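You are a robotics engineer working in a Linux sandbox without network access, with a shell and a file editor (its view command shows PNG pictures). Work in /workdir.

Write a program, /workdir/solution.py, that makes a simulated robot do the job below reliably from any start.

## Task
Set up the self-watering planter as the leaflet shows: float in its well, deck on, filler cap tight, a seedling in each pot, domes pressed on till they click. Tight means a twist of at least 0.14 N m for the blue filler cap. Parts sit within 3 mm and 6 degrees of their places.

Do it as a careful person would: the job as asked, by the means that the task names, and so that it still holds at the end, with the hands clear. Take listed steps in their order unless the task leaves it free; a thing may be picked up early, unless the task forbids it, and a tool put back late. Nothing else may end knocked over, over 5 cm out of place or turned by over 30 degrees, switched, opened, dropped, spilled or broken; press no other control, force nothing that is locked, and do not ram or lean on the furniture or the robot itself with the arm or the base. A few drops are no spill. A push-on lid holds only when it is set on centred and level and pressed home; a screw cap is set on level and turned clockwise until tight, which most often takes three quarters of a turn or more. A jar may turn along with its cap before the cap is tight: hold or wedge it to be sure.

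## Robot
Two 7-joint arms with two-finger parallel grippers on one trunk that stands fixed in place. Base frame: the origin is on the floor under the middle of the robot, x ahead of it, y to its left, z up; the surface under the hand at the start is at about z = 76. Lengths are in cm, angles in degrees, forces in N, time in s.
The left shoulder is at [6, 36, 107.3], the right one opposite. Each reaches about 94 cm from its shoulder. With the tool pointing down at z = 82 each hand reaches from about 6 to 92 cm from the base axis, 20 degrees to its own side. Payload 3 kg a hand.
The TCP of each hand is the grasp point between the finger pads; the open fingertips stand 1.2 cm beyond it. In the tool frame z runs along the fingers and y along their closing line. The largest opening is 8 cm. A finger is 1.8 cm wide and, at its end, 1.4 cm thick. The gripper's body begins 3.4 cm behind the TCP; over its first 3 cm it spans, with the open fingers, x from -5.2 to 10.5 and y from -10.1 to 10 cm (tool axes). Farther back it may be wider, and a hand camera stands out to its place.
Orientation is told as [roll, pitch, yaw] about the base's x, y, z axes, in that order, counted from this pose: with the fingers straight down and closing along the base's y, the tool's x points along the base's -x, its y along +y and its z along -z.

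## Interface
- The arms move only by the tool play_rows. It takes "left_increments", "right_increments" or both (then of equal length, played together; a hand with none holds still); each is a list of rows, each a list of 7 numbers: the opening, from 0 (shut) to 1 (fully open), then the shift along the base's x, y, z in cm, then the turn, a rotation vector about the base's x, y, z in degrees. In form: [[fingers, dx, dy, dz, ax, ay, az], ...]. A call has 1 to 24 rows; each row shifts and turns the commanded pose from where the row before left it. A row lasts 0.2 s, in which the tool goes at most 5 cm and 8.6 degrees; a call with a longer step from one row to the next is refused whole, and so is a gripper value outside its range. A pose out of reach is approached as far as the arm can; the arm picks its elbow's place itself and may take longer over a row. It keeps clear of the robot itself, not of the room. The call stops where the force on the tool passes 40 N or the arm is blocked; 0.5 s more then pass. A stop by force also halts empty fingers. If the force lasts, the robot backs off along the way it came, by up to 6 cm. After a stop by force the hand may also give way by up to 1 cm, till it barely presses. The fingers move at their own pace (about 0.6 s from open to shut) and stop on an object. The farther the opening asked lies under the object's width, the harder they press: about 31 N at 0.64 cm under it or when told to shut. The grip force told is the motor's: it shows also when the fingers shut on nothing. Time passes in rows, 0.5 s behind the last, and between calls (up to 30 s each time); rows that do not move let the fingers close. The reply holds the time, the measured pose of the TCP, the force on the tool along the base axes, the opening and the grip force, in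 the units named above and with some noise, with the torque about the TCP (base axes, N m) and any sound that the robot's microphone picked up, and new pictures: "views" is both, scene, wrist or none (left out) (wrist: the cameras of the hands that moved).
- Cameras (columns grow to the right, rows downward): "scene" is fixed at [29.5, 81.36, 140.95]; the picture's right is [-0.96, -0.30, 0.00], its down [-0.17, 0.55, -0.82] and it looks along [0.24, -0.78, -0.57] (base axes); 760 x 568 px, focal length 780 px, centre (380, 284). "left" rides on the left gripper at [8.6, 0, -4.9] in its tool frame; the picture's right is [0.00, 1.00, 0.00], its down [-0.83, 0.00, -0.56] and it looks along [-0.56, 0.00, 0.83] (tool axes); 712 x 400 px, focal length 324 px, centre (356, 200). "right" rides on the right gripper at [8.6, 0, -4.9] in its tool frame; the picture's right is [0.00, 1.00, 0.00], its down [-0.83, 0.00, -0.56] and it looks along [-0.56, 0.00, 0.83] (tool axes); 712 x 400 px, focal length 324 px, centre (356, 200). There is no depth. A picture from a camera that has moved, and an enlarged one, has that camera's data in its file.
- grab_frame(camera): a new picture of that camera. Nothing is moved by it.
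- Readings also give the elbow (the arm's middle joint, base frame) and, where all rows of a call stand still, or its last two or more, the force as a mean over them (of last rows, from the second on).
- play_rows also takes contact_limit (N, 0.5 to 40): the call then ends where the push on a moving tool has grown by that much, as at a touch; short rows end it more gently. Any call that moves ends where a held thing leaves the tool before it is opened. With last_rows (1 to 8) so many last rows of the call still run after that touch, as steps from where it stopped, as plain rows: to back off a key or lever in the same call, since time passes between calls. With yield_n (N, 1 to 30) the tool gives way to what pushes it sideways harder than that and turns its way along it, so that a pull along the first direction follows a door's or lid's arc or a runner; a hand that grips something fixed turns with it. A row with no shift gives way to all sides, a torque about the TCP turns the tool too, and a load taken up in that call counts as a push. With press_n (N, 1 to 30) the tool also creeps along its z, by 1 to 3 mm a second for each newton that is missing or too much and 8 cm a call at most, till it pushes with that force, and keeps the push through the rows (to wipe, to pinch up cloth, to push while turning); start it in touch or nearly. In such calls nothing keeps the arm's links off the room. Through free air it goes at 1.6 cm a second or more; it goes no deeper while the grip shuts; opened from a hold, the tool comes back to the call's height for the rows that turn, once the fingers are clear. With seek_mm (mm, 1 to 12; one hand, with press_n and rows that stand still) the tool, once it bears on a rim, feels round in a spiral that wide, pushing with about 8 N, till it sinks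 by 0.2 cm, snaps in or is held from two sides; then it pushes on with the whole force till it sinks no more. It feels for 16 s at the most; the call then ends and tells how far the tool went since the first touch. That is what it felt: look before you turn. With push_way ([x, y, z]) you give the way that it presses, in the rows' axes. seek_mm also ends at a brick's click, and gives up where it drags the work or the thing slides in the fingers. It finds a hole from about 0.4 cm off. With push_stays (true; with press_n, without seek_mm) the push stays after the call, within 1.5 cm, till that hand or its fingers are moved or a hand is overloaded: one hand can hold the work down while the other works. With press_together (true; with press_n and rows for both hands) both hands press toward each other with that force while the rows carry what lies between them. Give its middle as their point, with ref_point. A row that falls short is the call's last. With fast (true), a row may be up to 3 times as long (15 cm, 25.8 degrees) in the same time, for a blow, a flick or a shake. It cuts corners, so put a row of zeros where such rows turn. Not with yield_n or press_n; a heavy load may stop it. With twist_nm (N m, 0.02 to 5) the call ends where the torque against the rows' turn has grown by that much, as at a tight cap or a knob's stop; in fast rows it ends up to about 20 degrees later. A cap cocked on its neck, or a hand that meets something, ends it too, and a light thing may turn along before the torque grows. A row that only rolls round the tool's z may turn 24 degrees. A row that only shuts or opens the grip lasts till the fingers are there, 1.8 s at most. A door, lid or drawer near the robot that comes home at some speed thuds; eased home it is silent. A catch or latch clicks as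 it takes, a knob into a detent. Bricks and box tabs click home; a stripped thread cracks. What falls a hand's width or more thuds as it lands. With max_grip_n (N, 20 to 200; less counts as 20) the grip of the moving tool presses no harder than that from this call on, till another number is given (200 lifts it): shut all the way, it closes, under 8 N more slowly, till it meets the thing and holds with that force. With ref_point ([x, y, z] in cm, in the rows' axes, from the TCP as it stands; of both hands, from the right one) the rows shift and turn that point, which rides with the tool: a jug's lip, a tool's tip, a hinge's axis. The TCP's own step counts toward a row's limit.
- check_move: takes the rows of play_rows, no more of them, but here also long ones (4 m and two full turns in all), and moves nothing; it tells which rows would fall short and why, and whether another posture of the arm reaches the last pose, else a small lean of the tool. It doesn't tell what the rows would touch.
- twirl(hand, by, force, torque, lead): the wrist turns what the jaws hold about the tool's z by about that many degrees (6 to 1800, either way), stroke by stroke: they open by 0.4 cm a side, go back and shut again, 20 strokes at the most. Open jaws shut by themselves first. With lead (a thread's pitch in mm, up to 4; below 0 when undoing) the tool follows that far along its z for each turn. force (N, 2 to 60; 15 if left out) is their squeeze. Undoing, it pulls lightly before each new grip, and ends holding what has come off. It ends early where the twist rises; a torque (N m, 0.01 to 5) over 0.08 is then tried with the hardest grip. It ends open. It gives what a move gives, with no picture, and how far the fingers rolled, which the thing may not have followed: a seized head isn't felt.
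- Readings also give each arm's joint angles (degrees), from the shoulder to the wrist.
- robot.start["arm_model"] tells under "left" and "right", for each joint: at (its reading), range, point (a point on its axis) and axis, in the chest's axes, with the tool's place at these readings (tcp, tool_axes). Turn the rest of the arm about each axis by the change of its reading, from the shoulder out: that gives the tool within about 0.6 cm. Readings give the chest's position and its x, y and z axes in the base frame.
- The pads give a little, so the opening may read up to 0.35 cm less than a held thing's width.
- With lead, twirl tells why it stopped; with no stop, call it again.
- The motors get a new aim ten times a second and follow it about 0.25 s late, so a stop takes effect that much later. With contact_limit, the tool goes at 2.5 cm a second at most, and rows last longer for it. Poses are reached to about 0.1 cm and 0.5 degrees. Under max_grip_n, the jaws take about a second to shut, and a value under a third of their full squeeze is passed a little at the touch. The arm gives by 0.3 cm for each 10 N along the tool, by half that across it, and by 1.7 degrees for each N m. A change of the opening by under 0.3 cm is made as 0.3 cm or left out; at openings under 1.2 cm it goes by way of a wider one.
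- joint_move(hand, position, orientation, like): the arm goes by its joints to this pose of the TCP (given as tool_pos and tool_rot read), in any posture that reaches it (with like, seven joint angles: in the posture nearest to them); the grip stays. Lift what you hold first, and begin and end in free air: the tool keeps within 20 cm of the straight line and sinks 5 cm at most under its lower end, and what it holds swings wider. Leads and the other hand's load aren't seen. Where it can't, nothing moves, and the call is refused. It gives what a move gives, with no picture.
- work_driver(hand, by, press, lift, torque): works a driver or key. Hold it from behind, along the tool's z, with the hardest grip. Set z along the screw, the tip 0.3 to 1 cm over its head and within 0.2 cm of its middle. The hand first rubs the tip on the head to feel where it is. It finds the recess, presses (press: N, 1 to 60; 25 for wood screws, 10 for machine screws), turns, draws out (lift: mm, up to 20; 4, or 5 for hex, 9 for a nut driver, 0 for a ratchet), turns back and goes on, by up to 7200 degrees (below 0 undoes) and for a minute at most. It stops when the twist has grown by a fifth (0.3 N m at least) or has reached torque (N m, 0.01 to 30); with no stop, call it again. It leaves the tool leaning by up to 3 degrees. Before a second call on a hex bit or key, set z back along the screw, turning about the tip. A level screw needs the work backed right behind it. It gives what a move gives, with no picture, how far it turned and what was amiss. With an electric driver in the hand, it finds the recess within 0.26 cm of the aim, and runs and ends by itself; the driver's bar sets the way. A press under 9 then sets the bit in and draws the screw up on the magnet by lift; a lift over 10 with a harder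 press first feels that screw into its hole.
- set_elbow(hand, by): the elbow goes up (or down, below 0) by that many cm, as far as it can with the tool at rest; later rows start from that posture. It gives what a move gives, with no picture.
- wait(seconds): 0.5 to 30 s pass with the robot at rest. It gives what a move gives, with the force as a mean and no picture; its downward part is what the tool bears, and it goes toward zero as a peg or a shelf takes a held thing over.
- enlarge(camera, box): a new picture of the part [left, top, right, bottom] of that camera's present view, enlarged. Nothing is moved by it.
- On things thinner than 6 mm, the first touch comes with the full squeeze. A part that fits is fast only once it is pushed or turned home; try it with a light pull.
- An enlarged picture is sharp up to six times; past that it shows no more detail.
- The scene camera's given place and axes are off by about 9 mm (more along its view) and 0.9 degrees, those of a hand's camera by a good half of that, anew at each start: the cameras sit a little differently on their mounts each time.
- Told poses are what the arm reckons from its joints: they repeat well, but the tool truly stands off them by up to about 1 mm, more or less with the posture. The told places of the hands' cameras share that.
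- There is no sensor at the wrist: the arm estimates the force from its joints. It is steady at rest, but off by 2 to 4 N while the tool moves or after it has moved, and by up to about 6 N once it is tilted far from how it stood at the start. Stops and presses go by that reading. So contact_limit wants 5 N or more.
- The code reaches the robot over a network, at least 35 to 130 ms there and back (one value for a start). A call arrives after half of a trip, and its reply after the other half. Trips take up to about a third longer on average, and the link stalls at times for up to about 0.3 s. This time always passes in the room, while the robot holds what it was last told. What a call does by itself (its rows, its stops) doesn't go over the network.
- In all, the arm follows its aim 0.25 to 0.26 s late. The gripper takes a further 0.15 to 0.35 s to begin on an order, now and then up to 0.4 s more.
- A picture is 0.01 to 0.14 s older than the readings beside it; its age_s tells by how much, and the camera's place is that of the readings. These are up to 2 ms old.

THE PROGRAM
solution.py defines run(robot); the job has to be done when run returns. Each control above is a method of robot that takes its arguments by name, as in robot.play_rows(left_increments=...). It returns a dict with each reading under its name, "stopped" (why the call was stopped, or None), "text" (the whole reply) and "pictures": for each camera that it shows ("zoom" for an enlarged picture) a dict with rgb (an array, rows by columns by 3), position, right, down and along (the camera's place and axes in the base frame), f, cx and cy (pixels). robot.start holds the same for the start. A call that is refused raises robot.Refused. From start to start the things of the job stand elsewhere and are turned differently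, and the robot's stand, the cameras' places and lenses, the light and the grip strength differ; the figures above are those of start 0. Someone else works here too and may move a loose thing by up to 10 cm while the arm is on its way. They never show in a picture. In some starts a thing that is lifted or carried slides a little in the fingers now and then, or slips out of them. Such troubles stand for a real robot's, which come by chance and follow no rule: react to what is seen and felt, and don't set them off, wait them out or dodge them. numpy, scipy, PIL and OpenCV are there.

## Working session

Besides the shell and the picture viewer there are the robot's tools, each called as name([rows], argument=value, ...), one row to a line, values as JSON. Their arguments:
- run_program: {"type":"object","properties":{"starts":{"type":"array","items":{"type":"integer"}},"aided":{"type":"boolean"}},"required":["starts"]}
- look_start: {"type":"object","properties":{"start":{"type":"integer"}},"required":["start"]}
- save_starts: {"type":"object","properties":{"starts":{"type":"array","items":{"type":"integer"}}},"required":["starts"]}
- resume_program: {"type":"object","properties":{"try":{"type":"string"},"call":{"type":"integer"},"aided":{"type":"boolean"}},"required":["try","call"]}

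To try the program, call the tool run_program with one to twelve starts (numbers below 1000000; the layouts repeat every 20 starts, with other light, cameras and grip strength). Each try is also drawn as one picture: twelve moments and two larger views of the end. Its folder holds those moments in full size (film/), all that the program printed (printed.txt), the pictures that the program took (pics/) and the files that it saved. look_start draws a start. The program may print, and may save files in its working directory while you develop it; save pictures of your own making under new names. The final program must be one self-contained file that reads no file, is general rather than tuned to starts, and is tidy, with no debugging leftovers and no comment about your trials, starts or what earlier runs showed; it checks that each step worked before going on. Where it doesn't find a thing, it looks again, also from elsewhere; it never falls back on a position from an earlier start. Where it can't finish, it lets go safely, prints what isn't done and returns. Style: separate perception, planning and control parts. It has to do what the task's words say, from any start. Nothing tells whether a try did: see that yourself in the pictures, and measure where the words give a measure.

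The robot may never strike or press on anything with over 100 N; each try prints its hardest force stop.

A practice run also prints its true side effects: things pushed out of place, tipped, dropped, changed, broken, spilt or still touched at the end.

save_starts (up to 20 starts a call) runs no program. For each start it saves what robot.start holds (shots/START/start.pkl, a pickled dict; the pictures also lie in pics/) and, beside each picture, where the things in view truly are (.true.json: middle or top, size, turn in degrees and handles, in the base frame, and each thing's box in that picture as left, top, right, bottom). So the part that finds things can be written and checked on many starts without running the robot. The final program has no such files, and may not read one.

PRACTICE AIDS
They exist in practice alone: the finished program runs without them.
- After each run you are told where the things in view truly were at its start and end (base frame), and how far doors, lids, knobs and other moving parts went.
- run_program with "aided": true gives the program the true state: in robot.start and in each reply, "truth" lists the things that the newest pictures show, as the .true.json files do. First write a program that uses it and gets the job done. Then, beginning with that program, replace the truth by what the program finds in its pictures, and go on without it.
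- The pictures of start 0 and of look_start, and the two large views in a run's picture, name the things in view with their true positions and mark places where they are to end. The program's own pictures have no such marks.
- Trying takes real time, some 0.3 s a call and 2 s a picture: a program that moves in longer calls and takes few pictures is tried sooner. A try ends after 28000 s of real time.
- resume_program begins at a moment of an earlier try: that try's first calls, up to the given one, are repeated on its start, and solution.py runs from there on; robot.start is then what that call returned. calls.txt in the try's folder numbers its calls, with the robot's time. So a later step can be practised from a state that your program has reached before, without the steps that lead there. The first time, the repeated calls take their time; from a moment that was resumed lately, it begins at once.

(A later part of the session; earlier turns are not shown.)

```bash
cd /workdir && cat src/26_clutter.py src/30_world.py
```

```text
# ======================================================================================================
# Perception: things that are no part of the job
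# ======================================================================================================

class Clutter:
    """The room that other things may take up: what the pictures don't show to be in front of a known surface."""

    CELL, LOW, SIZE = 1.5, np.array([33.0, -78.0, TABLE_Z + 1.0]), np.array([54, 105, 32])

    def __init__(self):
        self.points = self.LOW + self.CELL * grid(*map(np.arange, self.SIZE))
        self.seen, self.bare = np.zeros((2, len(self.points)), np.float32)
        self.explained = np.zeros(len(self.points), bool)
        self.distances, self.open_table = np.full(self.SIZE, 99.0), np.zeros(self.SIZE[:2], bool)

    def add(self, view, known):
        large = [thing for thing in known if not thing.shape.round]
        backdrop = np.maximum.reduce([view.colour(name, 1) for name in ("pale", "green")]) * ~view.clear_of(large, 1)
        bare = cv2.erode(np.uint8(backdrop + view.colour("wood", 1) > 0.4), np.ones((5, 5), np.uint8))
        row, column, inside = (a[0] for a in view.cells(self.points, np.zeros((1, 3)), 1))
        inside &= view.clear_of(view.fingers + [thing for thing in known if thing.shape.round], 1)[row, column]
        for thing in large:
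            behind = inside & ~view.clear_of([thing], 1)[row, column]
            inside[behind] = ~thing.hides(self.points[behind], view.eye.p)
        self.seen += inside
        self.bare += inside * bare[row, column]

    def conclude(self, known):
        """Keeps the suspect room that is joined to the table or was often seen; less so, the unseen room above it."""
        for thing in known:
            points = self.points if thing.shape is LEAFLET else self.points * [1, 1, 0] + thing.middle * EZ
            self.explained |= thing.distance(points) < (0.5 if thing.shape is BOARD else 2.2)
        seen, bare, explained = (a.reshape(self.SIZE) for a in (self.seen, self.bare, self.explained))
        unrefuted = bare < 0.05 * seen + 0.1
        labels = ndimage.label(unrefuted & (seen > 4) & ~explained, np.ones((3, 3, 3)))[0]
        often = np.flatnonzero(np.bincount(labels[seen > 8]) > 3)
        taken = np.isin(labels, [*labels[..., 0].flat, *often]) & (labels > 0)
        above = np.logical_or.accumulate(ndimage.binary_opening(taken, np.ones((2, 2, 1))), axis=2)
        unseen = ndimage.binary_opening(unrefuted & (seen <= 4), np.ones((3, 3, 3))) & above
        self.open_table = (bare[..., 0] > 0.6 * seen[..., 0]) & (seen[..., 0] > 1)
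        self.distances = np.minimum(self.distances_to(taken), self.distances_to(unseen) + 1.5)

    def distances_to(self, room):
        if not room.any():
            return np.full(self.SIZE, 99.0)
        return self.CELL * (ndimage.distance_transform_edt(~room) - ndimage.distance_transform_edt(room) + room)

    def cells(self, points):
        return tuple(np.moveaxis(np.rint((points - self.LOW) / self.CELL).astype(int).clip(0, self.SIZE - 1), -1, 0))

    def distance(self, points):
        return np.maximum(self.distances[self.cells(points)], self.LOW[0] - points[..., 0])

    def is_open(self, points):
        """Whether the table was seen to be bare at those points."""
        return self.open_table[self.cells(points)[:2]] & (points[..., 0] > self.LOW[0])


# ======================================================================================================
# Perception: what is known of the table, kept up to date from new pictures
# ======================================================================================================

COUNTS = {FLOAT: 1, CAP: 1, POT: 3, PLUG: 3, DOME: 3}
STAND = Shape("deck's stand", (-9, -3.1, -1.2), (9, 3.1, 0))


class Seat:
    """Where a part belongs on another (its base), how far above that the two first meet, and how far it then goes in."""

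    def __init__(self, shape, base, offset, entry, travel=0.0):
        self.shape, self.base, self.offset, self.entry, self.travel = shape, base, offset, entry, travel

    @property
    def pose(self):
        return self.base.pose @ self.offset

    @property
    def up(self):
        return self.base.pose.axis

    def depth(self, thing):
        return -self.pose.to_local(thing.pose.p)[2]

    def holds(self, thing, within=0.3, tilt=5.0):
        """Whether the thing sits here."""
        pose = self.pose.along(-np.clip(self.depth(thing), 0, self.travel))
        angle = angle_between(pose.axis, thing.pose.axis) if self.shape.round else pose.off(thing.pose)[1]
        return thing.shape is self.shape and norm(thing.middle - pose.to_world(self.shape.middle)) < within and angle < tilt


class World:
    """The known things, and those of them that belong to the planter by now (fitted)."""

    def __init__(self):
        self.things, self.fitted, self.level = [], [], None
        self.clutter = Clutter()

    def of(self, *shapes):
        return [thing for thing in self.things if thing.shape in shapes]

    def one(self, shape):
        return self.of(shape)[0]

    def loose(self, *shapes):
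        return [thing for thing in self.of(*shapes) if thing not in self.fitted]

    def others(self, *things):
        return [other for other in self.things if other not in things and other.shape is not BOARD]

    def missing(self):
        return [shape for shape, count in COUNTS.items() if len(self.of(shape)) < count]

    def ground(self, without=None):
        bearers = self.of(BOARD, STAND, TROUGH, DECK) + [thing for thing in self.fitted if thing.shape.round]
        return Ground([thing for thing in bearers if thing is not without])

    def stands_firm(self, trough):
        """Whether the trough is level, and borne wherever something will be pressed onto it."""
        under = Ground(self.of(BOARD)).under(trough.pose.to_world(rectangle(12.5, 1.6, 0)[0]))
        return trough.pose.tilt < 2 and np.ptp(under) < 0.3

    def is_on_planter(self, thing):
        return np.all(abs(self.one(TROUGH).pose.to_local(thing.middle)[:2]) < TROUGH.HALF)

    def seats(self, shape):
        trough, deck = self.one(TROUGH), self.one(DECK)
        pots = [pot for pot in self.of(POT) if pot in self.fitted]
        pots.sort(key=lambda pot: deck.pose.to_local(pot.pose.p)[0])
        places = {FLOAT: [(trough, TROUGH.WELL_X, 0.8, 2.6)],
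                  DECK: [(trough, 0, 5.3, 1.1)],
                  CAP: [(deck, DECK.NECK_X, 1.55, 0.57, 0.6)],
                  POT: [(deck, x, -2.5, 3.0) for x in DECK.HOLES_X],
                  PLUG: [(pot, 0, 0.4, 3.6) for pot in pots],
                  DOME: [(pot, 0, 4.1, 2.9, 0.1) for pot in pots]}
        return [Seat(shape, base, Pose([x, 0, z]), *lengths) for base, x, z, *lengths in places[shape]]

    def search(self, thing, views):
        return Search(thing.shape, views, self.ground(thing), self.others(thing))

    def shift(self, thing, pose):
        """Gives the thing a new pose; the whole planter goes along with a part of it."""
        before = thing.pose
        thing.move_to(pose)
        if thing in self.fitted:
            motion = (thing.pose @ before.inverse()).rigid()
            for other in self.fitted:
                if other is not thing:
                    other.pose = motion @ other.pose

    def find_large(self, board, views, close_views):
        """Finds deck, trough and leaflet around the board, and calibrates the cameras on the first two."""
        clear, stand = clearest_views(views, board.middle, [], 6), Ground([board])
        stand.heights -= STAND.low[2]
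        deck = Search(DECK, clear, stand).long_thing(board.middle, 24)
        calibrate([deck], views + close_views, [])
        trough = Search(TROUGH, clear, Ground([board])).long_thing(board.middle, 24, (0.3, 4))
        if min(deck.score, trough.score) < 0.3 or calibrate([deck, trough], views + close_views, [deck, trough]) < 0.6:
            raise Trouble("the trough and the deck don't show clearly")
        board = Search(BOARD, views, Ground(), [deck, trough]).long_thing(board.middle, 2)
        leaflet = Search(LEAFLET, views[::2], Ground(), [deck, trough]).long_thing(board.middle, 36)
        self.things, self.fitted = [board, deck, trough] + [leaflet] * (leaflet.score > 0.25), [trough]
        self.level = trough.pose.p[2]

    def find_parts(self, shape, views, centre, half):
        """Adds the missing parts of that kind that show around the centre; returns the places of doubtful ones."""
        def distinct(things):
            kept = []
            for thing in sorted(things, key=lambda thing: -thing.score):
                if all(norm(thing.middle - other.middle) > 1.4 * shape.radius for other in kept + self.of(shape)):
                    kept.append(thing)
            return kept

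        wanted, others, ground, found = COUNTS[shape] - len(self.of(shape)), self.others(), self.ground(), []
        for spot in Search(shape, views, ground, others).spots(centre[:2] - half, centre[:2] + half, wanted + 4):
            clear = clearest_views(views, spot, others, 5)
            if clear and sum(thing.score > 0.65 for thing in distinct(found)) < wanted:
                found.append(Search(shape, clear, ground, others).round_thing(spot))
        found = distinct(found)
        self.things += [thing for thing in found[:wanted] if thing.score > LIKELY]
        return [thing.middle for thing in found if 0.25 < thing.score <= LIKELY]

    def find_again(self, thing, views):
        """Finds the planter, or the loose deck, within a hand's width of where it was."""
        if thing in self.fitted:
            thing, shape, grounds = self.one(TROUGH), Assembly(self.fitted), [Ground(self.of(BOARD))]
        else:
            shape, grounds = DECK, [Ground(height=thing.pose.p[2]), self.ground(thing)]
        found = max((Search(shape, views, ground, self.loose(*COUNTS)).long_thing(thing.middle, 14, (0.3, 4))
                     for ground in grounds), key=lambda found: found.score)
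        if found.certainty < LIKELY:
            raise Lost(thing, f"the {thing.name} is not to be found")
        self.shift(thing, found.pose)
        if thing in self.fitted and abs(thing.pose.p[2] - self.level) > 0.3:
            self.level = thing.pose.p[2]

    def refit(self, thing, views):
        """Brings the place of a thing up to date."""
        search, standing = self.search(thing, views), thing.pose.tilt < 1.5 or thing in self.fitted
        found = search.near(thing.pose, 0.03 if standing else 5, height=0.08 if standing else 0.2)
        if thing in self.loose(*COUNTS) and found.match < (0.68 if standing else 0.6):
            other = search.round_thing(thing.middle)
            if other.match > found.match + 0.08 and other.score > found.score:
                found = other
        if found.certainty < LIKELY or angle_between(found.pose.axis, thing.pose.axis) > 25:
            raise Lost(thing, f"the {thing.name} is no longer as it was seen")
        self.shift(thing, found.pose)

    def refit_planter(self, views):
        """Brings the planter's place up to date. It slides about, but keeps its height and its tilt."""
        trough = self.one(TROUGH)
        search = Search(Assembly(self.fitted), views, None, self.others(*self.fitted))
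        found = search.near(trough.pose.at_height(self.level), 0.03, height=0.02)
        if found.match < 0.45:
            raise Lost(trough, "the planter is no longer where it was seen")
        self.shift(trough, found.pose)

    def refit_base(self, base, view):
        """Corrects the planter's place from a close picture of that part of it."""
        found = self.search(base, [view]).fitted(Belief(base.pose, (0.1, 0.1, 0.01), (0.03, 0.03, 0.05)), 0.2)
        if found.match > 0.4:
            self.shift(base, found.pose)

    def seen_in(self, seat, thing, views):
        """Whether the pictures show the thing in that seat; if so, it belongs to the planter from now on."""
        def best(shift, tilt, reach):
            starts = [seat.pose.along(-depth) for depth in np.arange(0, seat.travel + 0.1, 0.3)]
            return max((search.fitted(Belief(start, shift, tilt), reach) for start in starts), key=lambda found: found.match)

        search = self.search(thing, views)
        seated, free = best(0.05, 0.3, 0.2), best(0.5, 5, 0.6)
        least = 0.35 if thing.shape in (FLOAT, PLUG) else LIKELY
        if seated.certainty < least or free.match > seated.match + 0.12 and not seat.holds(free):
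            return False
        self.admit(thing, seat, seat.depth(seated))
        return True

    def admit(self, thing, seat, depth):
        thing.pose = seat.pose.along(-np.clip(depth, 0, seat.travel))
        self.things += [thing] * (thing not in self.things)
        self.fitted += [thing] * (thing not in self.fitted)

    def find_seated(self, shape, views):
        """Looks whether a missing part sits in one of its seats."""
        for seat in self.seats(shape):
            if seat.base in self.fitted and shape in self.missing() and not any(map(seat.holds, self.of(shape))):
                self.seen_in(seat, Thing(shape, seat.pose), views)

    def gone(self, view, *but):
        """The loose parts that the picture should show plainly, but doesn't."""
        gone = []
        for thing in self.loose(*COUNTS):
            if thing not in but and view.scale(thing.middle) > 9 and view.shows(thing.skin, self.others(thing)).mean() > 0.9:
                if self.search(thing, [view]).near(thing.pose, 2, 0.6).certainty < 0.35:
                    gone.append(thing)
        return gone
```

```bash
cd /workdir && sed -n 210,260p src/10_parts.py && cat src/40_kinematics.py src/42_hand.py src/44_planner.py
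```

```text
    def __init__(self):
        (x, y), top = self.HALF, self.HEIGHT
        super().__init__("leaflet", (-x, -y, 0), (x, y, top))
        corners = [(x, -y, 0), (-x, -y, 0), (-x, self.RIDGE_Y, top), (x, self.RIDGE_Y, top)]
        self.edges = joined(line(corners[i - 1], corners[i], 1.0) for i in range(4))
        face = grid(span(19, 3.8), np.linspace(0.04, 0.8, 8))
        around = np.vstack([grid((-23, 23), np.linspace(0.04, 0.8, 8)), grid(span(19, 2.4), (-0.08,))])
        self.patches = [(colour, np.c_[at[:, 0], (y + self.RIDGE_Y) * at[:, 1] - y, top * at[:, 1]])
                        for colour, at in (("white", face), ("not white", around))]

    def distance(self, points):
        y = self.HALF[1]
        face = (points + y * EY) @ unit([0, -self.HEIGHT, y + self.RIDGE_Y])
        return np.maximum(face, super().distance(points))


TROUGH, DECK, BOARD, LEAFLET = Trough(), Deck(), Board(), Leaflet()

FLOAT = Turned("float",
               profile=[(0, 0), (0.85, 0), (0.85, 2.25), (0.19, 2.25), (0.19, 4.67), (0.4, 4.67), (0.4, 5.6), (0, 5.6)],
               solid=[(0, 0.15), (0.85, 0.15), (0.85, 2.25), (0.19, 2.25), (0.19, 4.7), (0.39, 4.7), (0.39, 5.53), (0, 5.53)],
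               rims=[(0.85, 0.15), (0.85, 2.25), (0.39, 4.69), (0.39, 5.53)],
               walls=[((0.85, 0), (0.85, 2.25)), ((0.19, 2.25), (0.19, 4.67)), ((0.4, 4.67), (0.4, 5.6))],
               patches=[("red", [(0.1, 4.8), (0.1, 5.3), (0.01, 4.0)])])
CAP = Cap("filler cap",
          profile=[(0, 1.25), (1.35, 1.25), (1.35, 0), (1.65, 0), (1.65, 1.5), (0, 1.5)],
          solid=[(0, 0.03), (1.6, 0.03), (1.6, 1.3), (1.45, 1.48), (0, 1.48)],
          rims=[(1.62, 0.02)],
          walls=[((1.65, 0.1), (1.65, 1.2))],
          patches=[("blue", [(0.4, 1.5), (1.2, 1.5)])])
POT = Turned("pot",
             profile=[(0, 0), (1.64, 0), (2.08, 3), (2.35, 3), (2.35, 4), (1.83, 4), (1.42, 0.4), (0, 0.4)],
             rims=[(1.64, 0), (2.35, 3), (2.35, 4), (1.83, 4)],
             walls=[((1.64, 0), (2.08, 3)), ((2.35, 3), (2.35, 4))],
             patches=[("clay", [(2.1, 4), (2.1, 3.3), (1.6, 1.8), (1.3, 0.5)])])
PLUG = Turned("seedling",
              profile=[(0, 0), (1.3, 0), (1.65, 3.5), (1.65, 4.5), (1.3, 5.5), (1.3, 6.6), (0, 6.6)],
              solid=[(0, 0), (1.3, 0), (1.65, 3.5), (1.65, 4.5), (0.1, 4.5), (0.1, 5.8), (1, 5.9), (1, 6.4), (0, 6.4)],
              rims=[(1.3, 0.14), (1.65, 4.49)],
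              walls=[((1.3, 0), (1.65, 3.5)), ((1.65, 3.5), (1.65, 4.5))],
              patches=[("soil", [(0.9, 0.5), (1.1, 2.0), (1.2, 3.5)]), ("leaf", [(0.3, 6.1)])])
DOME = Turned("dome",
              profile=[(2.15, 0), (2.41, 0), (2.41, 0.5), (2.34, 3.0), (1.7, 3.9), (0.5, 4.45), (0.5, 4.7), (0, 4.7),
                       (0, 4.3), (1.6, 3.8), (2.15, 2.9)],
              solid=[(2.15, 0), (2.41, 0), (2.41, 0.5), (2.15, 0.5)],
              rims=[(2.14, 0), (2.42, 0), (2.42, 0.5), (2.14, 0.5), (0.5, 4.62)],
              walls=[((2.35, 1.2), (2.35, 2.9))],
              patches=[("white line", [(2.25, 0.25)]), ("white line", [(0.1, 4.6)])])


# ======================================================================================================
# Planning: the arm's reach
# ======================================================================================================

# Balls on the tool's axis (z, radius), and in the bent forearm (back from the wrist, inward, radius).
WRIST_BALLS = np.array([(-12, 4.8), (-16, 4.8), (-20, 4.8), (-25, 4.8)])
FOREARM_BALLS = np.array([(0, -1, 5.5), (0, 7, 5.2), (7, 9, 4.2), (13, 8, 4.5), (19, 4.5, 5.5), (26, 0, 6), (33, 0, 6.5)])
BALL_RADII = np.r_[WRIST_BALLS[:, -1], FOREARM_BALLS[:, -1]]


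class Kinematics:
    """One arm's joints, from the model that the robot tells. Works on many poses at once."""

    def __init__(self, hand, start):
        model = start["arm_model"][hand]
        chest = Pose(start["chest position"], np.array(start["chest axes"]).T)
        self.side = SIDE[hand]
        self.rest = np.array(model["at"])
        self.limits = np.array(model["range"])
        self.points = chest.to_world(model["point"])
        self.axes = unit(np.array(model["axis"]) @ chest.R.T)
        self.tool = chest @ Pose(model["tcp"], Rotation.from_matrix(np.array(model["tool_axes"]).T).as_matrix())

    def forward(self, q):
        """TCP places and rotations, and the joints' points and axes, for joint angles (n, 7)."""
        R, t = np.tile(np.eye(3), (len(q), 1, 1)), np.zeros((len(q), 3))
        points, axes = [], []
        for j in range(7):
            points.append(R @ self.points[j] + t)
            axes.append(R @ self.axes[j])
            R = R @ turn((q[:, j:j + 1] - self.rest[j]) * self.axes[j])
            t = points[-1] - R @ self.points[j]
        return R @ self.tool.p + t, R @ self.tool.R, np.stack(points, 1), np.stack(axes, 1)

    def balls(self, q):
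        """The centres of the balls that fill the wrist and the forearm, for joint angles (n, 7)."""
        p, R, points, axes = self.forward(q)
        wrist = p[:, None] + WRIST_BALLS[:, :1] * R[:, None, :, 2]
        forearm = points[:, 5:6] + self.side * (FOREARM_BALLS[:, :1] * axes[:, 4:5] - FOREARM_BALLS[:, 1:2] * axes[:, 5:6])
        return np.concatenate([wrist, forearm], axis=1)

    def coordinates(self, p, R):
        """Tool poses as rows of place, swing from straight down, and yaw counted within the wrist's range."""
        lean = swing(-EZ, R[..., 2])
        level = turn(-lean) @ R
        yaw = np.degrees(np.arctan2(-level[..., 1, 0], -level[..., 0, 0]))
        out = p - self.points[0]
        middle = np.degrees(np.arctan2(out[..., 1], out[..., 0])) + self.side * self.limits[6].mean()
        return np.concatenate([p, lean, (middle + wrap(yaw - middle))[..., None]], axis=-1)

    @staticmethod
    def poses(coordinates):
        return coordinates[..., :3], turn(coordinates[..., 3:6]) @ turn(coordinates[..., 6:] * EZ) @ TOOL_DOWN

    def solve(self, p, R):
        """Joint angles for tool poses, followed from the rest posture, and the degrees left to the nearest limit."""
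        q = np.tile(self.rest, (len(p), 1))
        first, last = self.coordinates(self.tool.p, self.tool.R), self.coordinates(p, R)
        for share in np.r_[np.linspace(0, 1, 15)[1:], np.ones(5)]:
            aim_p, aim_R = self.poses(first + share * (last - first))
            now_p, now_R, points, axes = self.forward(q)
            miss = np.c_[(aim_p - now_p) / 30, np.radians(turn_vector(aim_R @ now_R.transpose(0, 2, 1)))]
            J = np.concatenate([np.cross(axes, now_p[:, None] - points) / 30, axes], axis=2)
            step = J @ np.linalg.solve(J.transpose(0, 2, 1) @ J + 2e-3 * np.eye(6), miss[..., None])
            q = q + np.degrees(np.clip(step[..., 0], -0.6, 0.6))
        room = np.minimum(q - self.limits[:, 0], self.limits[:, 1] - q).min(axis=1)
        room = np.minimum.reduce([room, q[:, 3] - 38, 125 - abs(q[:, 4]), q[:, 5] + 5])
        return q, np.where(norm(miss) < 0.01, room, -90.0)

    def reaches(self, pose, room=4.0):
        return self.solve(pose.p[None], pose.R[None])[1][0] > room

    def halfway(self, a, b):
        return Pose(*self.poses((self.coordinates(a.p, a.R) + self.coordinates(b.p, b.R)) / 2))

    def between(self, a, b, step, turn_step, eased=False):
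        """The tool poses after a, up to b, no farther apart than the given steps; eased, they start and end slowly."""
        first, last = self.coordinates(a.p, a.R), self.coordinates(b.p, b.R)
        change = last - first
        turning = norm([norm(change[3:6]), change[6]]) * (1 + 0.3 * (norm(change[3:6]) > 5))
        for n in itertools.count(1):
            sizes = np.minimum(0.3 * np.minimum(np.arange(1, n + 1), np.arange(n, 0, -1)), 1) if eased else np.ones(n)
            if sizes.sum() >= max(norm(change[:3]) / step, turning / turn_step):
                shares = np.cumsum(sizes) / sizes.sum()
                return [Pose(p, R) for p, R in zip(*self.poses(first + shares[:, None] * change))]


# ======================================================================================================
# Planning: the hand, and the ways to hold each part
# ======================================================================================================

TIP = box_skin((-0.9, 0, -0.6), (0.9, 1.45, 1.2), 0.5)
ROOT = box_skin((-1.05, 0, -3.4), (1.05, 1.45, -0.6), 0.75)
ROOT[:, 1] += np.interp(ROOT[:, 2], (-2.4, -0.6), (1.15, 0))
BODY = np.vstack([box_skin((-2.1, -10.2, -10), (2.1, 10.2, -3.4), 1.4),
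                  box_skin((-5.2, -1.9, -8.2), (-2.8, 1.9, -4.5), 1.3),
                  box_skin((7, -1.6, -8.8), (11, 1.6, -4.3), 1.3),
                  line((2.5, 0, -8.5), (8, 0, -5), 1.0)[0],
                  box_skin((-3.2, -9, -15), (3.2, 9, -10.5), 2.3)])


def hand_points(opening):
    """Groups of points over the hand, in the tool frame, each with the gap that it should keep."""
    def both(finger):
        return np.vstack([(finger + opening / 2 * EY) * [1, side, 1] for side in (1, -1)])
    return [(both(TIP), 0.3), (both(ROOT), 0.5), (BODY, 1.2)]


class Grips:
    """The tool poses, in a part's own frame, in which it can be held, and how much each is to be avoided."""

    def __init__(self, width, pads, yaws=(0,), leans=range(-170, 181, 10), spare=1.6, frame=Pose()):
        self.width, self.opening, self.release = width, width + spare, width + 0.6 * spare
        self.poses, self.costs = [], []
        for (*pad, cost), yaw, lean in itertools.product(pads, yaws, leans):
            self.poses.append(frame @ Pose(pad, tool_rotation(yaw, lean)).along(-PAD))
            self.costs.append(cost)


GRIPS = {
    FLOAT: Grips(0.8, [(0, 0, 5.2, 0), (0.6, 0, 5.2, 2), (-0.6, 0, 5.2, 2)], spare=2.2),
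    CAP: Grips(3.3, [(0, 0, 1.08, 0), (0, 0, 1.42, 1.5), (0, 0, 0.75, 0), (0, 0, 0.42, 0), (0, 0, 0.08, 1.5)]),
    POT: Grips(4.7, [(0, 0, 3.5, 0), (0, 0, 4.2, 0.5), (0, 0, 4.5, 4)]),
    PLUG: Grips(3.3, [(0, 0, 4.0, 0), (0, 0, 4.75, 0.5), (0, 0, 5.0, 4)]),
    DOME: Grips(4.75, [(0, 0, 1.9, 0), (0, 0, 2.4, 0.5), (0, 0, 1.3, 0.5)]),
    DECK: Grips(2.2, [(0.8, 0, 0.25, 0), (0.8, 0, 1.03, 5)], yaws=(90, -90), leans=(0,), spare=2.2),
    TROUGH: Grips(0.95, [(0, 3.25, 5.0, 0), (0, -3.25, 5.0, 0)], yaws=(0, 180), leans=(0,), spare=1.8),
}
END_TO_END = {POT: Grips(4.0, [(2.0, 0, 1.55, 0)], yaws=(90, -90), leans=(0,), frame=Pose(R=turn(-90 * EY)))}

# The tilt at which each part lies on its side, and one from which it safely falls back onto its foot.
LYING = {FLOAT: 90, CAP: 90, POT: 79, PLUG: 84, DOME: 89}
RIGHTING = {FLOAT: 12, CAP: 28, POT: 16, PLUG: 12, DOME: 24}


def spins(pose, shape, step=15):
    """The poses that are all the same for that shape; the first has its y level."""
    if not shape.round:
        return [pose]
    way = np.degrees(np.arctan2(pose.axis[1], pose.axis[0])) if pose.tilt > 3 else 0.0
    first = Pose(pose.p, turn(way * EZ) @ turn(pose.tilt * EY)).aligned(pose.axis)
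    return [first @ Pose(R=R) for R in level_rotations(np.arange(0, 360, step))]


# ======================================================================================================
# Planning: grasps, places and paths
# ======================================================================================================

APPROACH = 9.0  # the straight way in to a grasp
BY_FEEL = 0.2  # the last of the way down, which need not be clear


class Transfer:
    """A plan: that arm takes that thing with the tool at grip (one of grips, in the thing's frame) to goal."""

    def __init__(self, cost, arm, thing, grips, grip, goal):
        self.cost, self.arm, self.thing, self.grips, self.grip, self.goal = cost, arm, thing, grips, grip, goal


class Planner:
    """Judges tool poses against what is known of the table. Costs are infinite for what can't be done."""

    def __init__(self, world):
        self.world = world
        self.shunned = []

    @contextmanager
    def shunning(self, arm, pose):
        """If trouble comes up meanwhile, later plans keep that arm away from that tool pose."""
        try:
            yield
        except Trouble:
            self.shunned.append((arm, pose))
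            raise

    def crowding(self, points, wanted, things):
        """The cost of sets of points (n, m, 3) coming nearer than wanted to the table or to those things."""
        def cost(gap):
            return np.where(gap < 0.3 * wanted, 1e3, (2 - gap / wanted).clip(0) ** 2)

        total = cost(points[..., 2].min(axis=1) - TABLE_Z)
        low, high = points.min(axis=1) - 2 * wanted, points.max(axis=1) + 2 * wanted
        for thing in things:
            skin = thing.skin
            near = np.all((low < skin.max(axis=0)) & (high > skin.min(axis=0)), axis=1)
            if near.any():
                total[near] += cost(thing.distance(points[near]).min(axis=1))
        return total

    def judge(self, arm, poses, opening, ignore=(), under_way=False, caution=1.0):
        """The cost of the arm's being at each of the poses. Under way its load counts too; caution widens the gaps."""
        p, R = np.array([pose.p for pose in poses]), np.array([pose.R for pose in poses])
        costs = np.full(len(poses), np.inf)
        index = np.flatnonzero((R[:, 2, 2] < -0.4) & (abs(R[:, 2, 1]) < (0.9 if under_way else 0.6)))
        if not len(index):
            return costs
        q, room = arm.kinematics.solve(p[index], R[index])
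        index, q, room = index[room > 3], q[room > 3], room[room > 3]
        if not len(index):
            return costs
        p, R = p[index], R[index]
        things = [thing for thing in self.world.things if thing not in ignore and thing is not arm.load]
        groups = [(points, min(wanted * caution, 1.5)) for points, wanted in hand_points(opening)]
        if under_way and arm.load:
            groups.append((arm.hold.to_world(arm.load.shape.skin), 1.0))
        cost = (20 - room).clip(0) / 8
        for points, wanted in groups:
            points = np.float32(points @ R.transpose(0, 2, 1) + p[:, None])
            cost += self.crowding(points, wanted, things) + self.intrusion(self.world.clutter.distance(points))
        balls = arm.kinematics.balls(q)
        gaps = np.min([balls[..., 2] - TABLE_Z, *(thing.distance(balls) for thing in things)], axis=0) - BALL_RADII
        cost += np.where(gaps.min(axis=1) < 1.0, 1e3, 2 * (4 - gaps.min(axis=1)).clip(0))
        cost += self.intrusion(self.world.clutter.distance(balls) - BALL_RADII - 1)
        costs[index] = np.where(cost < 1e3, cost, np.inf)
        return costs

    @staticmethod
    def intrusion(gaps):
        """The cost of coming near the clutter. It stays finite, as the clutter's outline is only a bound."""
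        return np.interp(gaps.min(axis=1), (-6, -1.5, 0, 1.5, 3, 4.5), (30, 14, 8, 3, 0.7, 0)) + 4 * (1.5 - gaps).clip(0, 4).mean(axis=1)

    @staticmethod
    def awkwardness(arm, poses):
        """A slight cost for leaning the tool, turning it far, and reaching across to the other side."""
        c = arm.kinematics.coordinates(np.array([pose.p for pose in poses]), np.array([pose.R for pose in poses]))
        return (norm(c[:, 3:6]) / 22) ** 2 + (c[:, 6] / 110) ** 2 + 0.06 * (8 - SIDE[arm.hand] * c[:, 1]).clip(0)

    def stances(self, arm, poses, opening, ignore=()):
        costs = self.judge(arm, poses, opening, ignore) + self.awkwardness(arm, poses)
        for i, (who, bad) in itertools.product(np.flatnonzero(np.isfinite(costs)), self.shunned):
            if who is arm and norm(poses[i].p - bad.p) < 2:
                costs[i] += max(40 - poses[i].off(bad)[1], 0) / 2
        return costs

    def approaches(self, arm, poses, opening):
        """The cost of the worst pose on the straight way in to each of the poses."""
        backs = np.linspace(0, APPROACH, 4)[1:]
        return self.judge(arm, [pose.along(-back) for back in backs for pose in poses], opening).reshape(len(backs), -1).max(axis=0)

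    def transfers(self, arm, thing, goals):
        """The best ways for that arm to bring the thing to one of the goals; end to end only if nothing else will do."""
        plans = self.transfers_by(arm, thing, goals, GRIPS[thing.shape])
        if not plans and thing.shape in END_TO_END:
            return self.transfers_by(arm, thing, goals, END_TO_END[thing.shape])
        return plans

    def transfers_by(self, arm, thing, goals, grips):
        starts = spins(thing.pose, thing.shape)
        tools = [start @ grip for grip in grips.poses for start in starts]
        picks = self.stances(arm, tools, grips.opening)
        close = np.flatnonzero(np.isfinite(picks))
        if len(close):
            picks[close] = (picks[close] + self.approaches(arm, [tools[i] for i in close], grips.opening)) * 0.6
        picks = picks.reshape(len(grips.poses), -1) + np.array(grips.costs)[:, None]
        usable = np.flatnonzero(np.isfinite(picks.min(axis=1)))
        if not len(usable) or not goals:
            return []
        ends = [end for goal in goals for end in spins(goal, thing.shape, 180 if goal.tilt > 8 else 15 if len(goals) == 1 else 30)]
        puts = self.stances(arm, [end @ grips.poses[i] for i in usable for end in ends], grips.release, [thing])
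        plans = []
        for i, put in zip(usable, puts.reshape(len(usable), -1) + [3 * (end.tilt > 8) for end in ends]):
            for j in np.argsort(picks[i])[:3]:
                grip = thing.pose.inverse() @ starts[j] @ grips.poses[i]
                plans.append(Transfer(picks[i, j] + put.min(), arm, thing, grips, grip, ends[put.argmin()]))
        return [plan for plan in plans if np.isfinite(plan.cost)]

    def endings(self, arm, goals):
        """The poses, out of the goals, in which the arm can set down what it holds; the best come first."""
        if not goals:
            return []
        ends = [end for goal in goals for end in spins(goal, arm.load.shape)]
        tools = [end @ arm.hold.inverse() for end in ends]
        costs = self.stances(arm, [tool.shifted(BY_FEEL * EZ) for tool in tools], arm.grips.release)
        costs += [tool.off(arm.pose)[1] / 300 + 3 * (end.tilt > 8) for tool, end in zip(tools, ends)]
        return [ends[i] for i in np.argsort(costs) if np.isfinite(costs[i])]

    def free_spots(self, thing, count):
        """Places on the bare table or board, with room around them, not far from the thing."""
        world, ground = self.world, self.world.ground()
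        xy = grid(span(24, 2), span(36, 2)) + world.one(BOARD).middle[:2] - [12, 0]
        around = np.c_[xy, ground.under(xy)][:, None] + np.vstack([circle(r, 0, gap=2)[0] for r in (2, 4.5)])
        level = np.all(abs(ground.under(around) - around[..., 2]) < 0.2, axis=1)
        bare = np.all(world.clutter.is_open(around) | (world.one(BOARD).distance(around) < 0.2), axis=1)
        above = np.c_[xy, ground.under(xy) + 2.5]
        room = np.min([world.clutter.distance(above), *(other.distance(above) for other in world.others(thing))], axis=0)
        merit = room.clip(max=9) - 0.06 * norm(xy - thing.middle[:2]) - 0.15 * abs(xy[:, 0] - 54)
        merit[~(level & bare & (room > 4))] = -np.inf
        spots = []
        while len(spots) < count and np.isfinite(merit.max()):
            spots.append(xy[merit.argmax()])
            merit[norm(xy - spots[-1]) < 9] = -np.inf
        return np.reshape(spots, (-1, 2))

    def rests(self, thing, lying=False):
        """Poses in which to leave the thing on a free spot: so that it stands, or lying with its top toward the robot."""
        ground, spots = self.world.ground(), self.free_spots(thing, 2 if lying else 3)
        if lying:
            rotations = [turn(way * EZ) @ turn(LYING[thing.shape] * EY) for way in (130, 180, 230)]
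        else:
            rotations = [np.eye(3), *(turn(way * EZ) @ turn(RIGHTING[thing.shape] * EY) for way in range(0, 360, 45))]
        return [Pose(p, R) for R in rotations if len(spots) for p in ground.rest(thing.shape, R, spots)]

    def firm_places(self, trough):
        """Poses near the trough's own in which it stands level and wholly on the board; the nearest come first."""
        board, found = self.world.one(BOARD), []
        base, outside = rectangle(13.0, 3.0, 0, 3.0)[0], rectangle(13.5, 3.7, 2.5, 1.0)[0]
        places = np.c_[grid(span(12, 1), span(12, 1)) + trough.pose.p[:2]]
        places = np.c_[places, np.full(len(places), board.pose.p[2] + BOARD.THICKNESS)]
        for yaw in span(90, 5):
            R = turn((trough.pose.yaw + yaw) * EZ)
            fits = np.all(board.distance(places[:, None] + base @ R.T - 0.5 * EZ) < 0, axis=1)
            points = places[fits, None] + outside @ R.T
            room = np.min([other.distance(points).min(axis=1, initial=9) for other in self.world.others(trough)], axis=0)
            found += [(norm(p - trough.pose.p) + abs(yaw) / 8 + 3 * max(2.5 - gap, 0), Pose(p, R))
                      for p, gap in zip(places[fits], room) if gap > 0.8]
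        return [pose for _, pose in sorted(found, key=lambda entry: entry[0])]

    def routes(self, arm, goal, opening):
        """Ways from where the arm is to that pose, as lists of waypoints; the best come first."""
        start, found = arm.pose, []
        top = max(start.p[2], goal.p[2])
        ways = [[goal]] + [[start.at_height(top + up), goal.at_height(top + up), goal] for up in (0, 3, 6, 10, 15)]
        halfway = arm.kinematics.halfway(start, goal)
        for back, up, via in itertools.product((10, 20), (3, 10), (halfway, halfway.aligned(-EZ))):
            via = Pose([max(halfway.p[0] - back, 42), halfway.p[1], top + up], via.R)
            ways.append([start.at_height(top + up), via, goal.at_height(top + up), goal])
        ends = self.judge(arm, [start, goal], opening, under_way=True, caution=4)
        for way in ways:
            poses = [pose for a, b in zip([start] + way, way) for pose in arm.kinematics.between(a, b, 2.0, 10)]
            costs = self.judge(arm, poses, opening, under_way=True, caution=4)
            for end, cost in zip((start, goal), ends):
                near = np.array([pose.off(end) for pose in poses]) < (4, 12)
                costs[near.all(axis=1) & np.isinf(costs) & np.isinf(cost)] = 0
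            found.append((costs.max() + 0.05 * costs.sum() + 0.04 * len(poses), way))
            if costs.max() < 0.5:
                break
        return [way for cost, way in sorted(found, key=lambda entry: entry[0]) if np.isfinite(cost)]

    def viewpoints(self, arm, point, distance, used=()):
        """Tool poses from which the hand's camera sees that point, unlike the used ones; the best come first."""
        poses = [arm.aimed(point, yaw, lean, distance) for yaw in span(120, 20) for lean in (-22, -10, 2, 14)]
        costs = self.judge(arm, poses, arm.opening, under_way=True, caution=5) + self.awkwardness(arm, poses)
        around, things = point + grid((-1.5, 1.5), (-1.5, 1.5), (1.0,)), self.world.others(arm.load)
        things = [thing for thing in things if thing.distance(point) > 1]
        for i in np.flatnonzero(np.isfinite(costs)):
            eye = (poses[i] @ arm.eye).p
            costs[i] += 6 * np.any([np.zeros(4), *(thing.hides(around, eye) for thing in things)], axis=0).mean()
            costs[i] += sum(max(35 - angle_between(eye - point, view.eye.p - point), 0) / 5 for view in used)
        return [poses[i] for i in np.argsort(costs) if np.isfinite(costs[i])]
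```

```bash
cd /workdir && cat src/60_arm.py src/62_mover.py
```

```text
# ======================================================================================================
# Control: one arm, its gripper and its camera
# ======================================================================================================

class Arm:
    """Sends rows to one arm and keeps its readings. What it holds (load) rides with it, at hold in the tool frame."""

    GRIP_N, MOST_ROWS = 20, 24

    def __init__(self, robot, hand):
        self.robot, self.hand = robot, hand
        self.kinematics, self.camera = Kinematics(hand, robot.start), Camera()
        self.load = self.hold = self.grips = None
        self.snaps, self.attempts, self.leaning = 0, 0, False
        self.read(robot.start)
        self.order = min(self.opening, 8.0)
        self.lens = View(self.camera, robot.start["pictures"][hand], self.pose, self.opening)
        self.eye = self.pose.inverse() @ self.lens.told
        self.home = Pose([35, 54 * SIDE[hand], 108], TOOL_DOWN)

    def read(self, reply):
        R = Rotation.from_euler("xyz", reply[f"{self.hand}_tool_rot"], degrees=True).as_matrix()
        self.pose = Pose(reply[f"{self.hand}_tool_pos"], R @ TOOL_DOWN)
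        self.opening = reply[f"{self.hand}_opening"]
        self.force = np.array(reply[f"{self.hand}_contact_force"])
        self.joints = np.array(reply[f"{self.hand}_joint angles"])
        if self.load:
            self.load.pose = self.pose @ self.hold

    def call(self, control, **arguments):
        try:
            reply = getattr(self.robot, control)(**arguments)
        except self.robot.Refused as refusal:
            raise Trouble(f"{control} was refused: {refusal}") from refusal
        self.read(reply)
        self.snaps += "snap" in str(reply.get("heard"))
        return reply

    def rows(self, poses):
        return [[self.order / 8, *map(float, b.p - a.p), *map(float, turn_vector(b.R @ a.R.T))]
                for a, b in zip([self.pose] + poses, poses)]

    def play(self, poses, **options):
        """Moves through the poses, a row for each; returns the last reply."""
        rows = self.rows(poses)
        for first in range(0, len(rows), self.MOST_ROWS):
            reply = self.call("play_rows", **{f"{self.hand}_increments": rows[first:first + self.MOST_ROWS]}, **options)
            was_leaning, self.leaning = self.leaning, "leant on" in reply["text"]
            if self.leaning and not was_leaning:
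                raise Trouble(f"the {self.hand} arm brushed against something")
            if reply["stopped"]:
                break
        if self.load and reply["stopped"]:
            self.call("wait", seconds=1.0)
        if self.load and self.opening < self.grips.width / 2 - 0.1:
            load, self.load = self.load, None
            raise Lost(load, f"the {load.name} slipped out of the fingers")
        return reply

    def path(self, waypoints, step, turn_step, eased=False):
        return [pose for a, b in zip([self.pose] + waypoints, waypoints)
                for pose in self.kinematics.between(a, b, step, turn_step, eased)]

    def can_follow(self, waypoints):
        """Asks the robot whether it reaches all along that way from its present posture."""
        rows = self.rows(self.path(waypoints, 40, 50))
        try:
            return "every row is in reach" in self.robot.check_move(**{f"{self.hand}_increments": rows})["text"]
        except self.robot.Refused:
            return False

    def follow(self, waypoints, step=4.8):
        """Moves through free air. After a push the arm aims deeper than it stands, so a miss is made up for."""
        goal = waypoints[-1]
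        reply = self.play(self.path(waypoints, step, 8.3, eased=True) + [goal])
        if not reply["stopped"] and 0.4 < self.pose.off(goal)[0] < 2.5:
            reply = self.play(self.path([goal], step, 8.3) + [goal])
        if reply["stopped"] or self.pose.off(goal)[0] > 1.0:
            raise Trouble(f"the {self.hand} arm did not get where it should: {reply['stopped'] or 'it fell short'}")

    def usual_joints(self):
        return self.kinematics.solve(self.pose.p[None], self.pose.R[None])[0][0]

    def wound_up(self, by):
        """Whether a joint stands that far from the posture that the plans reckon with."""
        return abs(self.joints - self.usual_joints()).max() > by

    def unwind(self):
        orientation = Rotation.from_matrix(self.pose.R @ TOOL_DOWN).as_euler("xyz", degrees=True)
        self.call("joint_move", hand=self.hand, position=self.pose.p.tolist(), orientation=orientation.tolist(),
                  like=self.usual_joints().tolist())

    def settle(self, pose):
        """Goes to a pose close by, and corrects what is left."""
        self.follow([pose], 2.0)
        for _ in range(2):
            if np.any(np.greater(self.pose.off(pose), (0.025, 0.15))):
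                self.follow([pose])

    def feel(self, *stages, limit=6.0):
        """Moves through (pose, cm a row) stages till the tool touches something; returns the reply."""
        poses = [self.pose]
        for pose, step in stages:
            poses += self.kinematics.between(poses[-1], pose, step, 3.0)
        return self.play(poses[1:], contact_limit=limit)

    def press(self, force, rows=6, **options):
        return self.play([self.pose] * rows, press_n=force, **options)

    def twirl(self, by, torque, pitch):
        """Turns what lies between the fingers; returns how far they rolled, and whether it came to bear that torque."""
        text = self.call("twirl", hand=self.hand, by=by, force=25, torque=torque, lead=pitch)["text"]
        self.order = self.opening
        rolled = re.search(r"fingers rolled: -?([\d.]+)", text)
        return float(rolled[1]) if rolled else 0.0, "torque asked" in text

    def open_to(self, opening):
        self.order = opening
        self.play([self.pose] * 2, max_grip_n=self.GRIP_N)

    def aimed(self, point, yaw, lean, distance):
        """The tool pose at which the camera looks at the point from that distance."""
        R = tool_rotation(yaw, lean)
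        return Pose(point - R @ self.eye.along(distance).p, R)

    def look(self, points=None):
        """A picture of all that the camera sees, or an enlarged one of the given points."""
        if points is None:
            reply = self.robot.grab_frame(camera=self.hand)
        else:
            size = self.lens.size
            pixels = self.lens.pixels((self.pose @ self.eye @ self.camera.mount).to_local(points)).clip(0, size)
            half = size / 2 * np.clip(np.max(np.ptp(pixels, axis=0) / size) * 1.1, 1 / 6, 0.995)
            centre = np.clip((pixels.min(axis=0) + pixels.max(axis=0)) / 2, half, size - half)
            reply = self.robot.enlarge(camera=self.hand, box=[*map(float, centre - half), *map(float, centre + half)])
        return View(self.camera, next(iter(reply["pictures"].values())), self.pose, self.opening)


# ======================================================================================================
# Control: getting about, and looking
# ======================================================================================================

class Mover:
    """Moves one arm at a time along planned ways; the other waits at its home, off to the side."""

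    def __init__(self, robot, planner):
        self.planner = planner
        self.arms = [Arm(robot, hand) for hand in HANDS]

    @property
    def snaps(self):
        """How many clicks have been heard so far."""
        return sum(arm.snaps for arm in self.arms)

    def travel(self, arm, goals, alone=True):
        """Takes the arm to the first of the goals to which there is a way, and returns that one's number."""
        if alone:
            self.park(self.other(arm))
            if not arm.load and arm.wound_up(50):
                self.park(arm)
        numbers = range(len(goals))
        for number in (*numbers[:3], *numbers[3::len(goals) // 6 + 1]):
            for way in self.planner.routes(arm, goals[number], max(arm.order, arm.opening))[:3]:
                if arm.can_follow(way):
                    arm.follow(way)
                    return number
        raise Trouble(f"the {arm.hand} arm finds no way")

    def park(self, arm):
        if arm.pose.off(arm.home)[0] > 2:
            self.travel(arm, [arm.home], alone=False)
            if not arm.load and arm.wound_up(25):
                arm.unwind()

    def back_off(self):
        """Gets the hands out from between things: straight up with a load, else back the way they point."""
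        for arm in self.arms:
            for distance in (0, 3, 6, 9):
                pose = arm.pose.shifted(distance * EZ) if arm.load else arm.pose.along(-distance)
                if np.isfinite(self.planner.judge(arm, [pose], arm.opening, under_way=True, caution=6)[0]):
                    break
            if distance and arm.can_follow([pose]):
                arm.follow([pose], 1.5)

    def other(self, arm):
        return self.arms[arm is self.arms[0]]

    def holds(self, thing):
        """The arm that holds the thing, if any does."""
        return next((arm for arm in self.arms if arm.load is thing), None)

    def nearest(self, point):
        return min(self.arms, key=lambda arm: norm(arm.pose.p - point))

    def arm_for(self, point):
        """The arm that holds something, or else the one on that side."""
        return max(self.arms, key=lambda arm: (arm.load is not None, SIDE[arm.hand] * point[1]))


class Scout:
    """Takes the pictures from which things are found."""

    # Each view: the point looked at, from the board's middle and to the hand's own side; yaw, lean and distance.
    SURVEY = [(2, 10, 0, 15, 42), (3, 12, 45, -10, 36), (3, 10, 0, -22, 36), (3, 8, -45, -5, 36),
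              (10, 27, -55, -5, 38), (8, 30, 0, -15, 34), (-8, 20, 0, -20, 34),
              (10, 17, -145, -22, 34)]
    OVERVIEW = [(14, 32, -60, -5, 62), (16, 40, 0, -5, 62), (12, 30, 0, -22, 60), (18, 14, 0, 0, 66), (14, 32, 50, -5, 62)]

    def __init__(self, world, mover):
        self.world, self.mover = world, mover
        self.leads, self.doubted = [], None

    def high_view(self, arm, pose):
        """Goes, high over the table, to that pose or the nearest that the arm reaches, and takes a picture."""
        for _ in range(30):
            if arm.kinematics.reaches(pose):
                break
            out = (pose.p - arm.kinematics.points[0]) * [1, 1, 0]
            pose = pose.shifted(1.5 * unit(out) * np.sign(55 - norm(out)))
        if arm.can_follow([pose]):
            arm.follow([pose])
        return arm.look()

    def survey(self):
        """Finds everything, with both cameras from many sides."""
        world, arms, views, close_views, far_views = self.world, self.mover.arms, [], [], []
        for arm in arms:
            arm.follow([arm.home])
        for arm in arms:
            views.append(self.high_view(arm, Pose([45, 14 * SIDE[arm.hand], 112], TOOL_DOWN)))
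            arm.camera.balance(views[-1])
            arm.follow([arm.home])
        board = Search(BOARD, views, Ground()).long_thing(np.array([65, 0]), 30)
        for arm in arms:
            side = SIDE[arm.hand]
            for x, y, yaw, lean, distance in self.OVERVIEW:
                far_views.append(self.high_view(arm, arm.aimed(board.middle + [x, side * y, 0], side * yaw, lean, distance)))
            for x, y, yaw, lean, distance in self.SURVEY:
                views.append(self.high_view(arm, arm.aimed(board.middle + [x, side * y, 0], side * yaw, lean, distance)))
                if y < 15:
                    close_views.append(arm.look(board.middle + [1, 0, 2] + circle(10, 0)[0]))
            arm.follow([arm.home])
        world.find_large(board, views, close_views)
        for shape in (POT, PLUG, CAP, FLOAT, DOME):
            doubtful = world.find_parts(shape, views, world.one(BOARD).middle, np.array([25, 50]))
            self.leads += doubtful * (shape in world.missing())
        for view in views + far_views:
            world.clutter.add(view, world.things)
        world.clutter.conclude(world.things)

    def views_of(self, point, count, distance):
        """Pictures of a place from different sides."""
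        arm, views = self.mover.arm_for(point), []
        for _ in range(count):
            self.mover.travel(arm, self.mover.planner.viewpoints(arm, point, distance, views))
            views.append(arm.look())
            if arm.load:
                views[-1].fingers.append(Thing(arm.load.shape, arm.load.pose))
        return views

    def forget(self, thing):
        """Notes that a thing has to be looked for anew, first near where it was."""
        if thing.shape.round:
            self.world.things.remove(thing)
            self.world.fitted = [other for other in self.world.fitted if other is not thing]
            self.leads.insert(0, thing.middle * [1, 1, 0] + (TABLE_Z + 3) * EZ)
        else:
            self.doubted = thing

    def find_missing(self):
        """Looks for what was lost: where it was last, and then all over the place of work."""
        world = self.world
        if self.doubted:
            world.find_again(self.doubted, self.views_of(self.doubted.middle, 4, 38))
            self.doubted = None
        places = self.leads + list(world.one(BOARD).middle + grid((-14, 6), (-36, -12, 12, 36), (2,)))
        self.leads = []
        for place in sorted(places, key=lambda place: norm(place - places[0])):
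            if not world.missing():
                return
            views = self.views_of(place, 3, 32)
            if world.one(TROUGH).distance(place) < 6:
                world.refit_planter(views)
            for shape in world.missing():
                world.find_seated(shape, views)
            for shape in world.missing():
                world.find_parts(shape, views, place, 16)
        if world.missing():
            raise Trouble(f"a {world.missing()[0].name} is not to be found")
```

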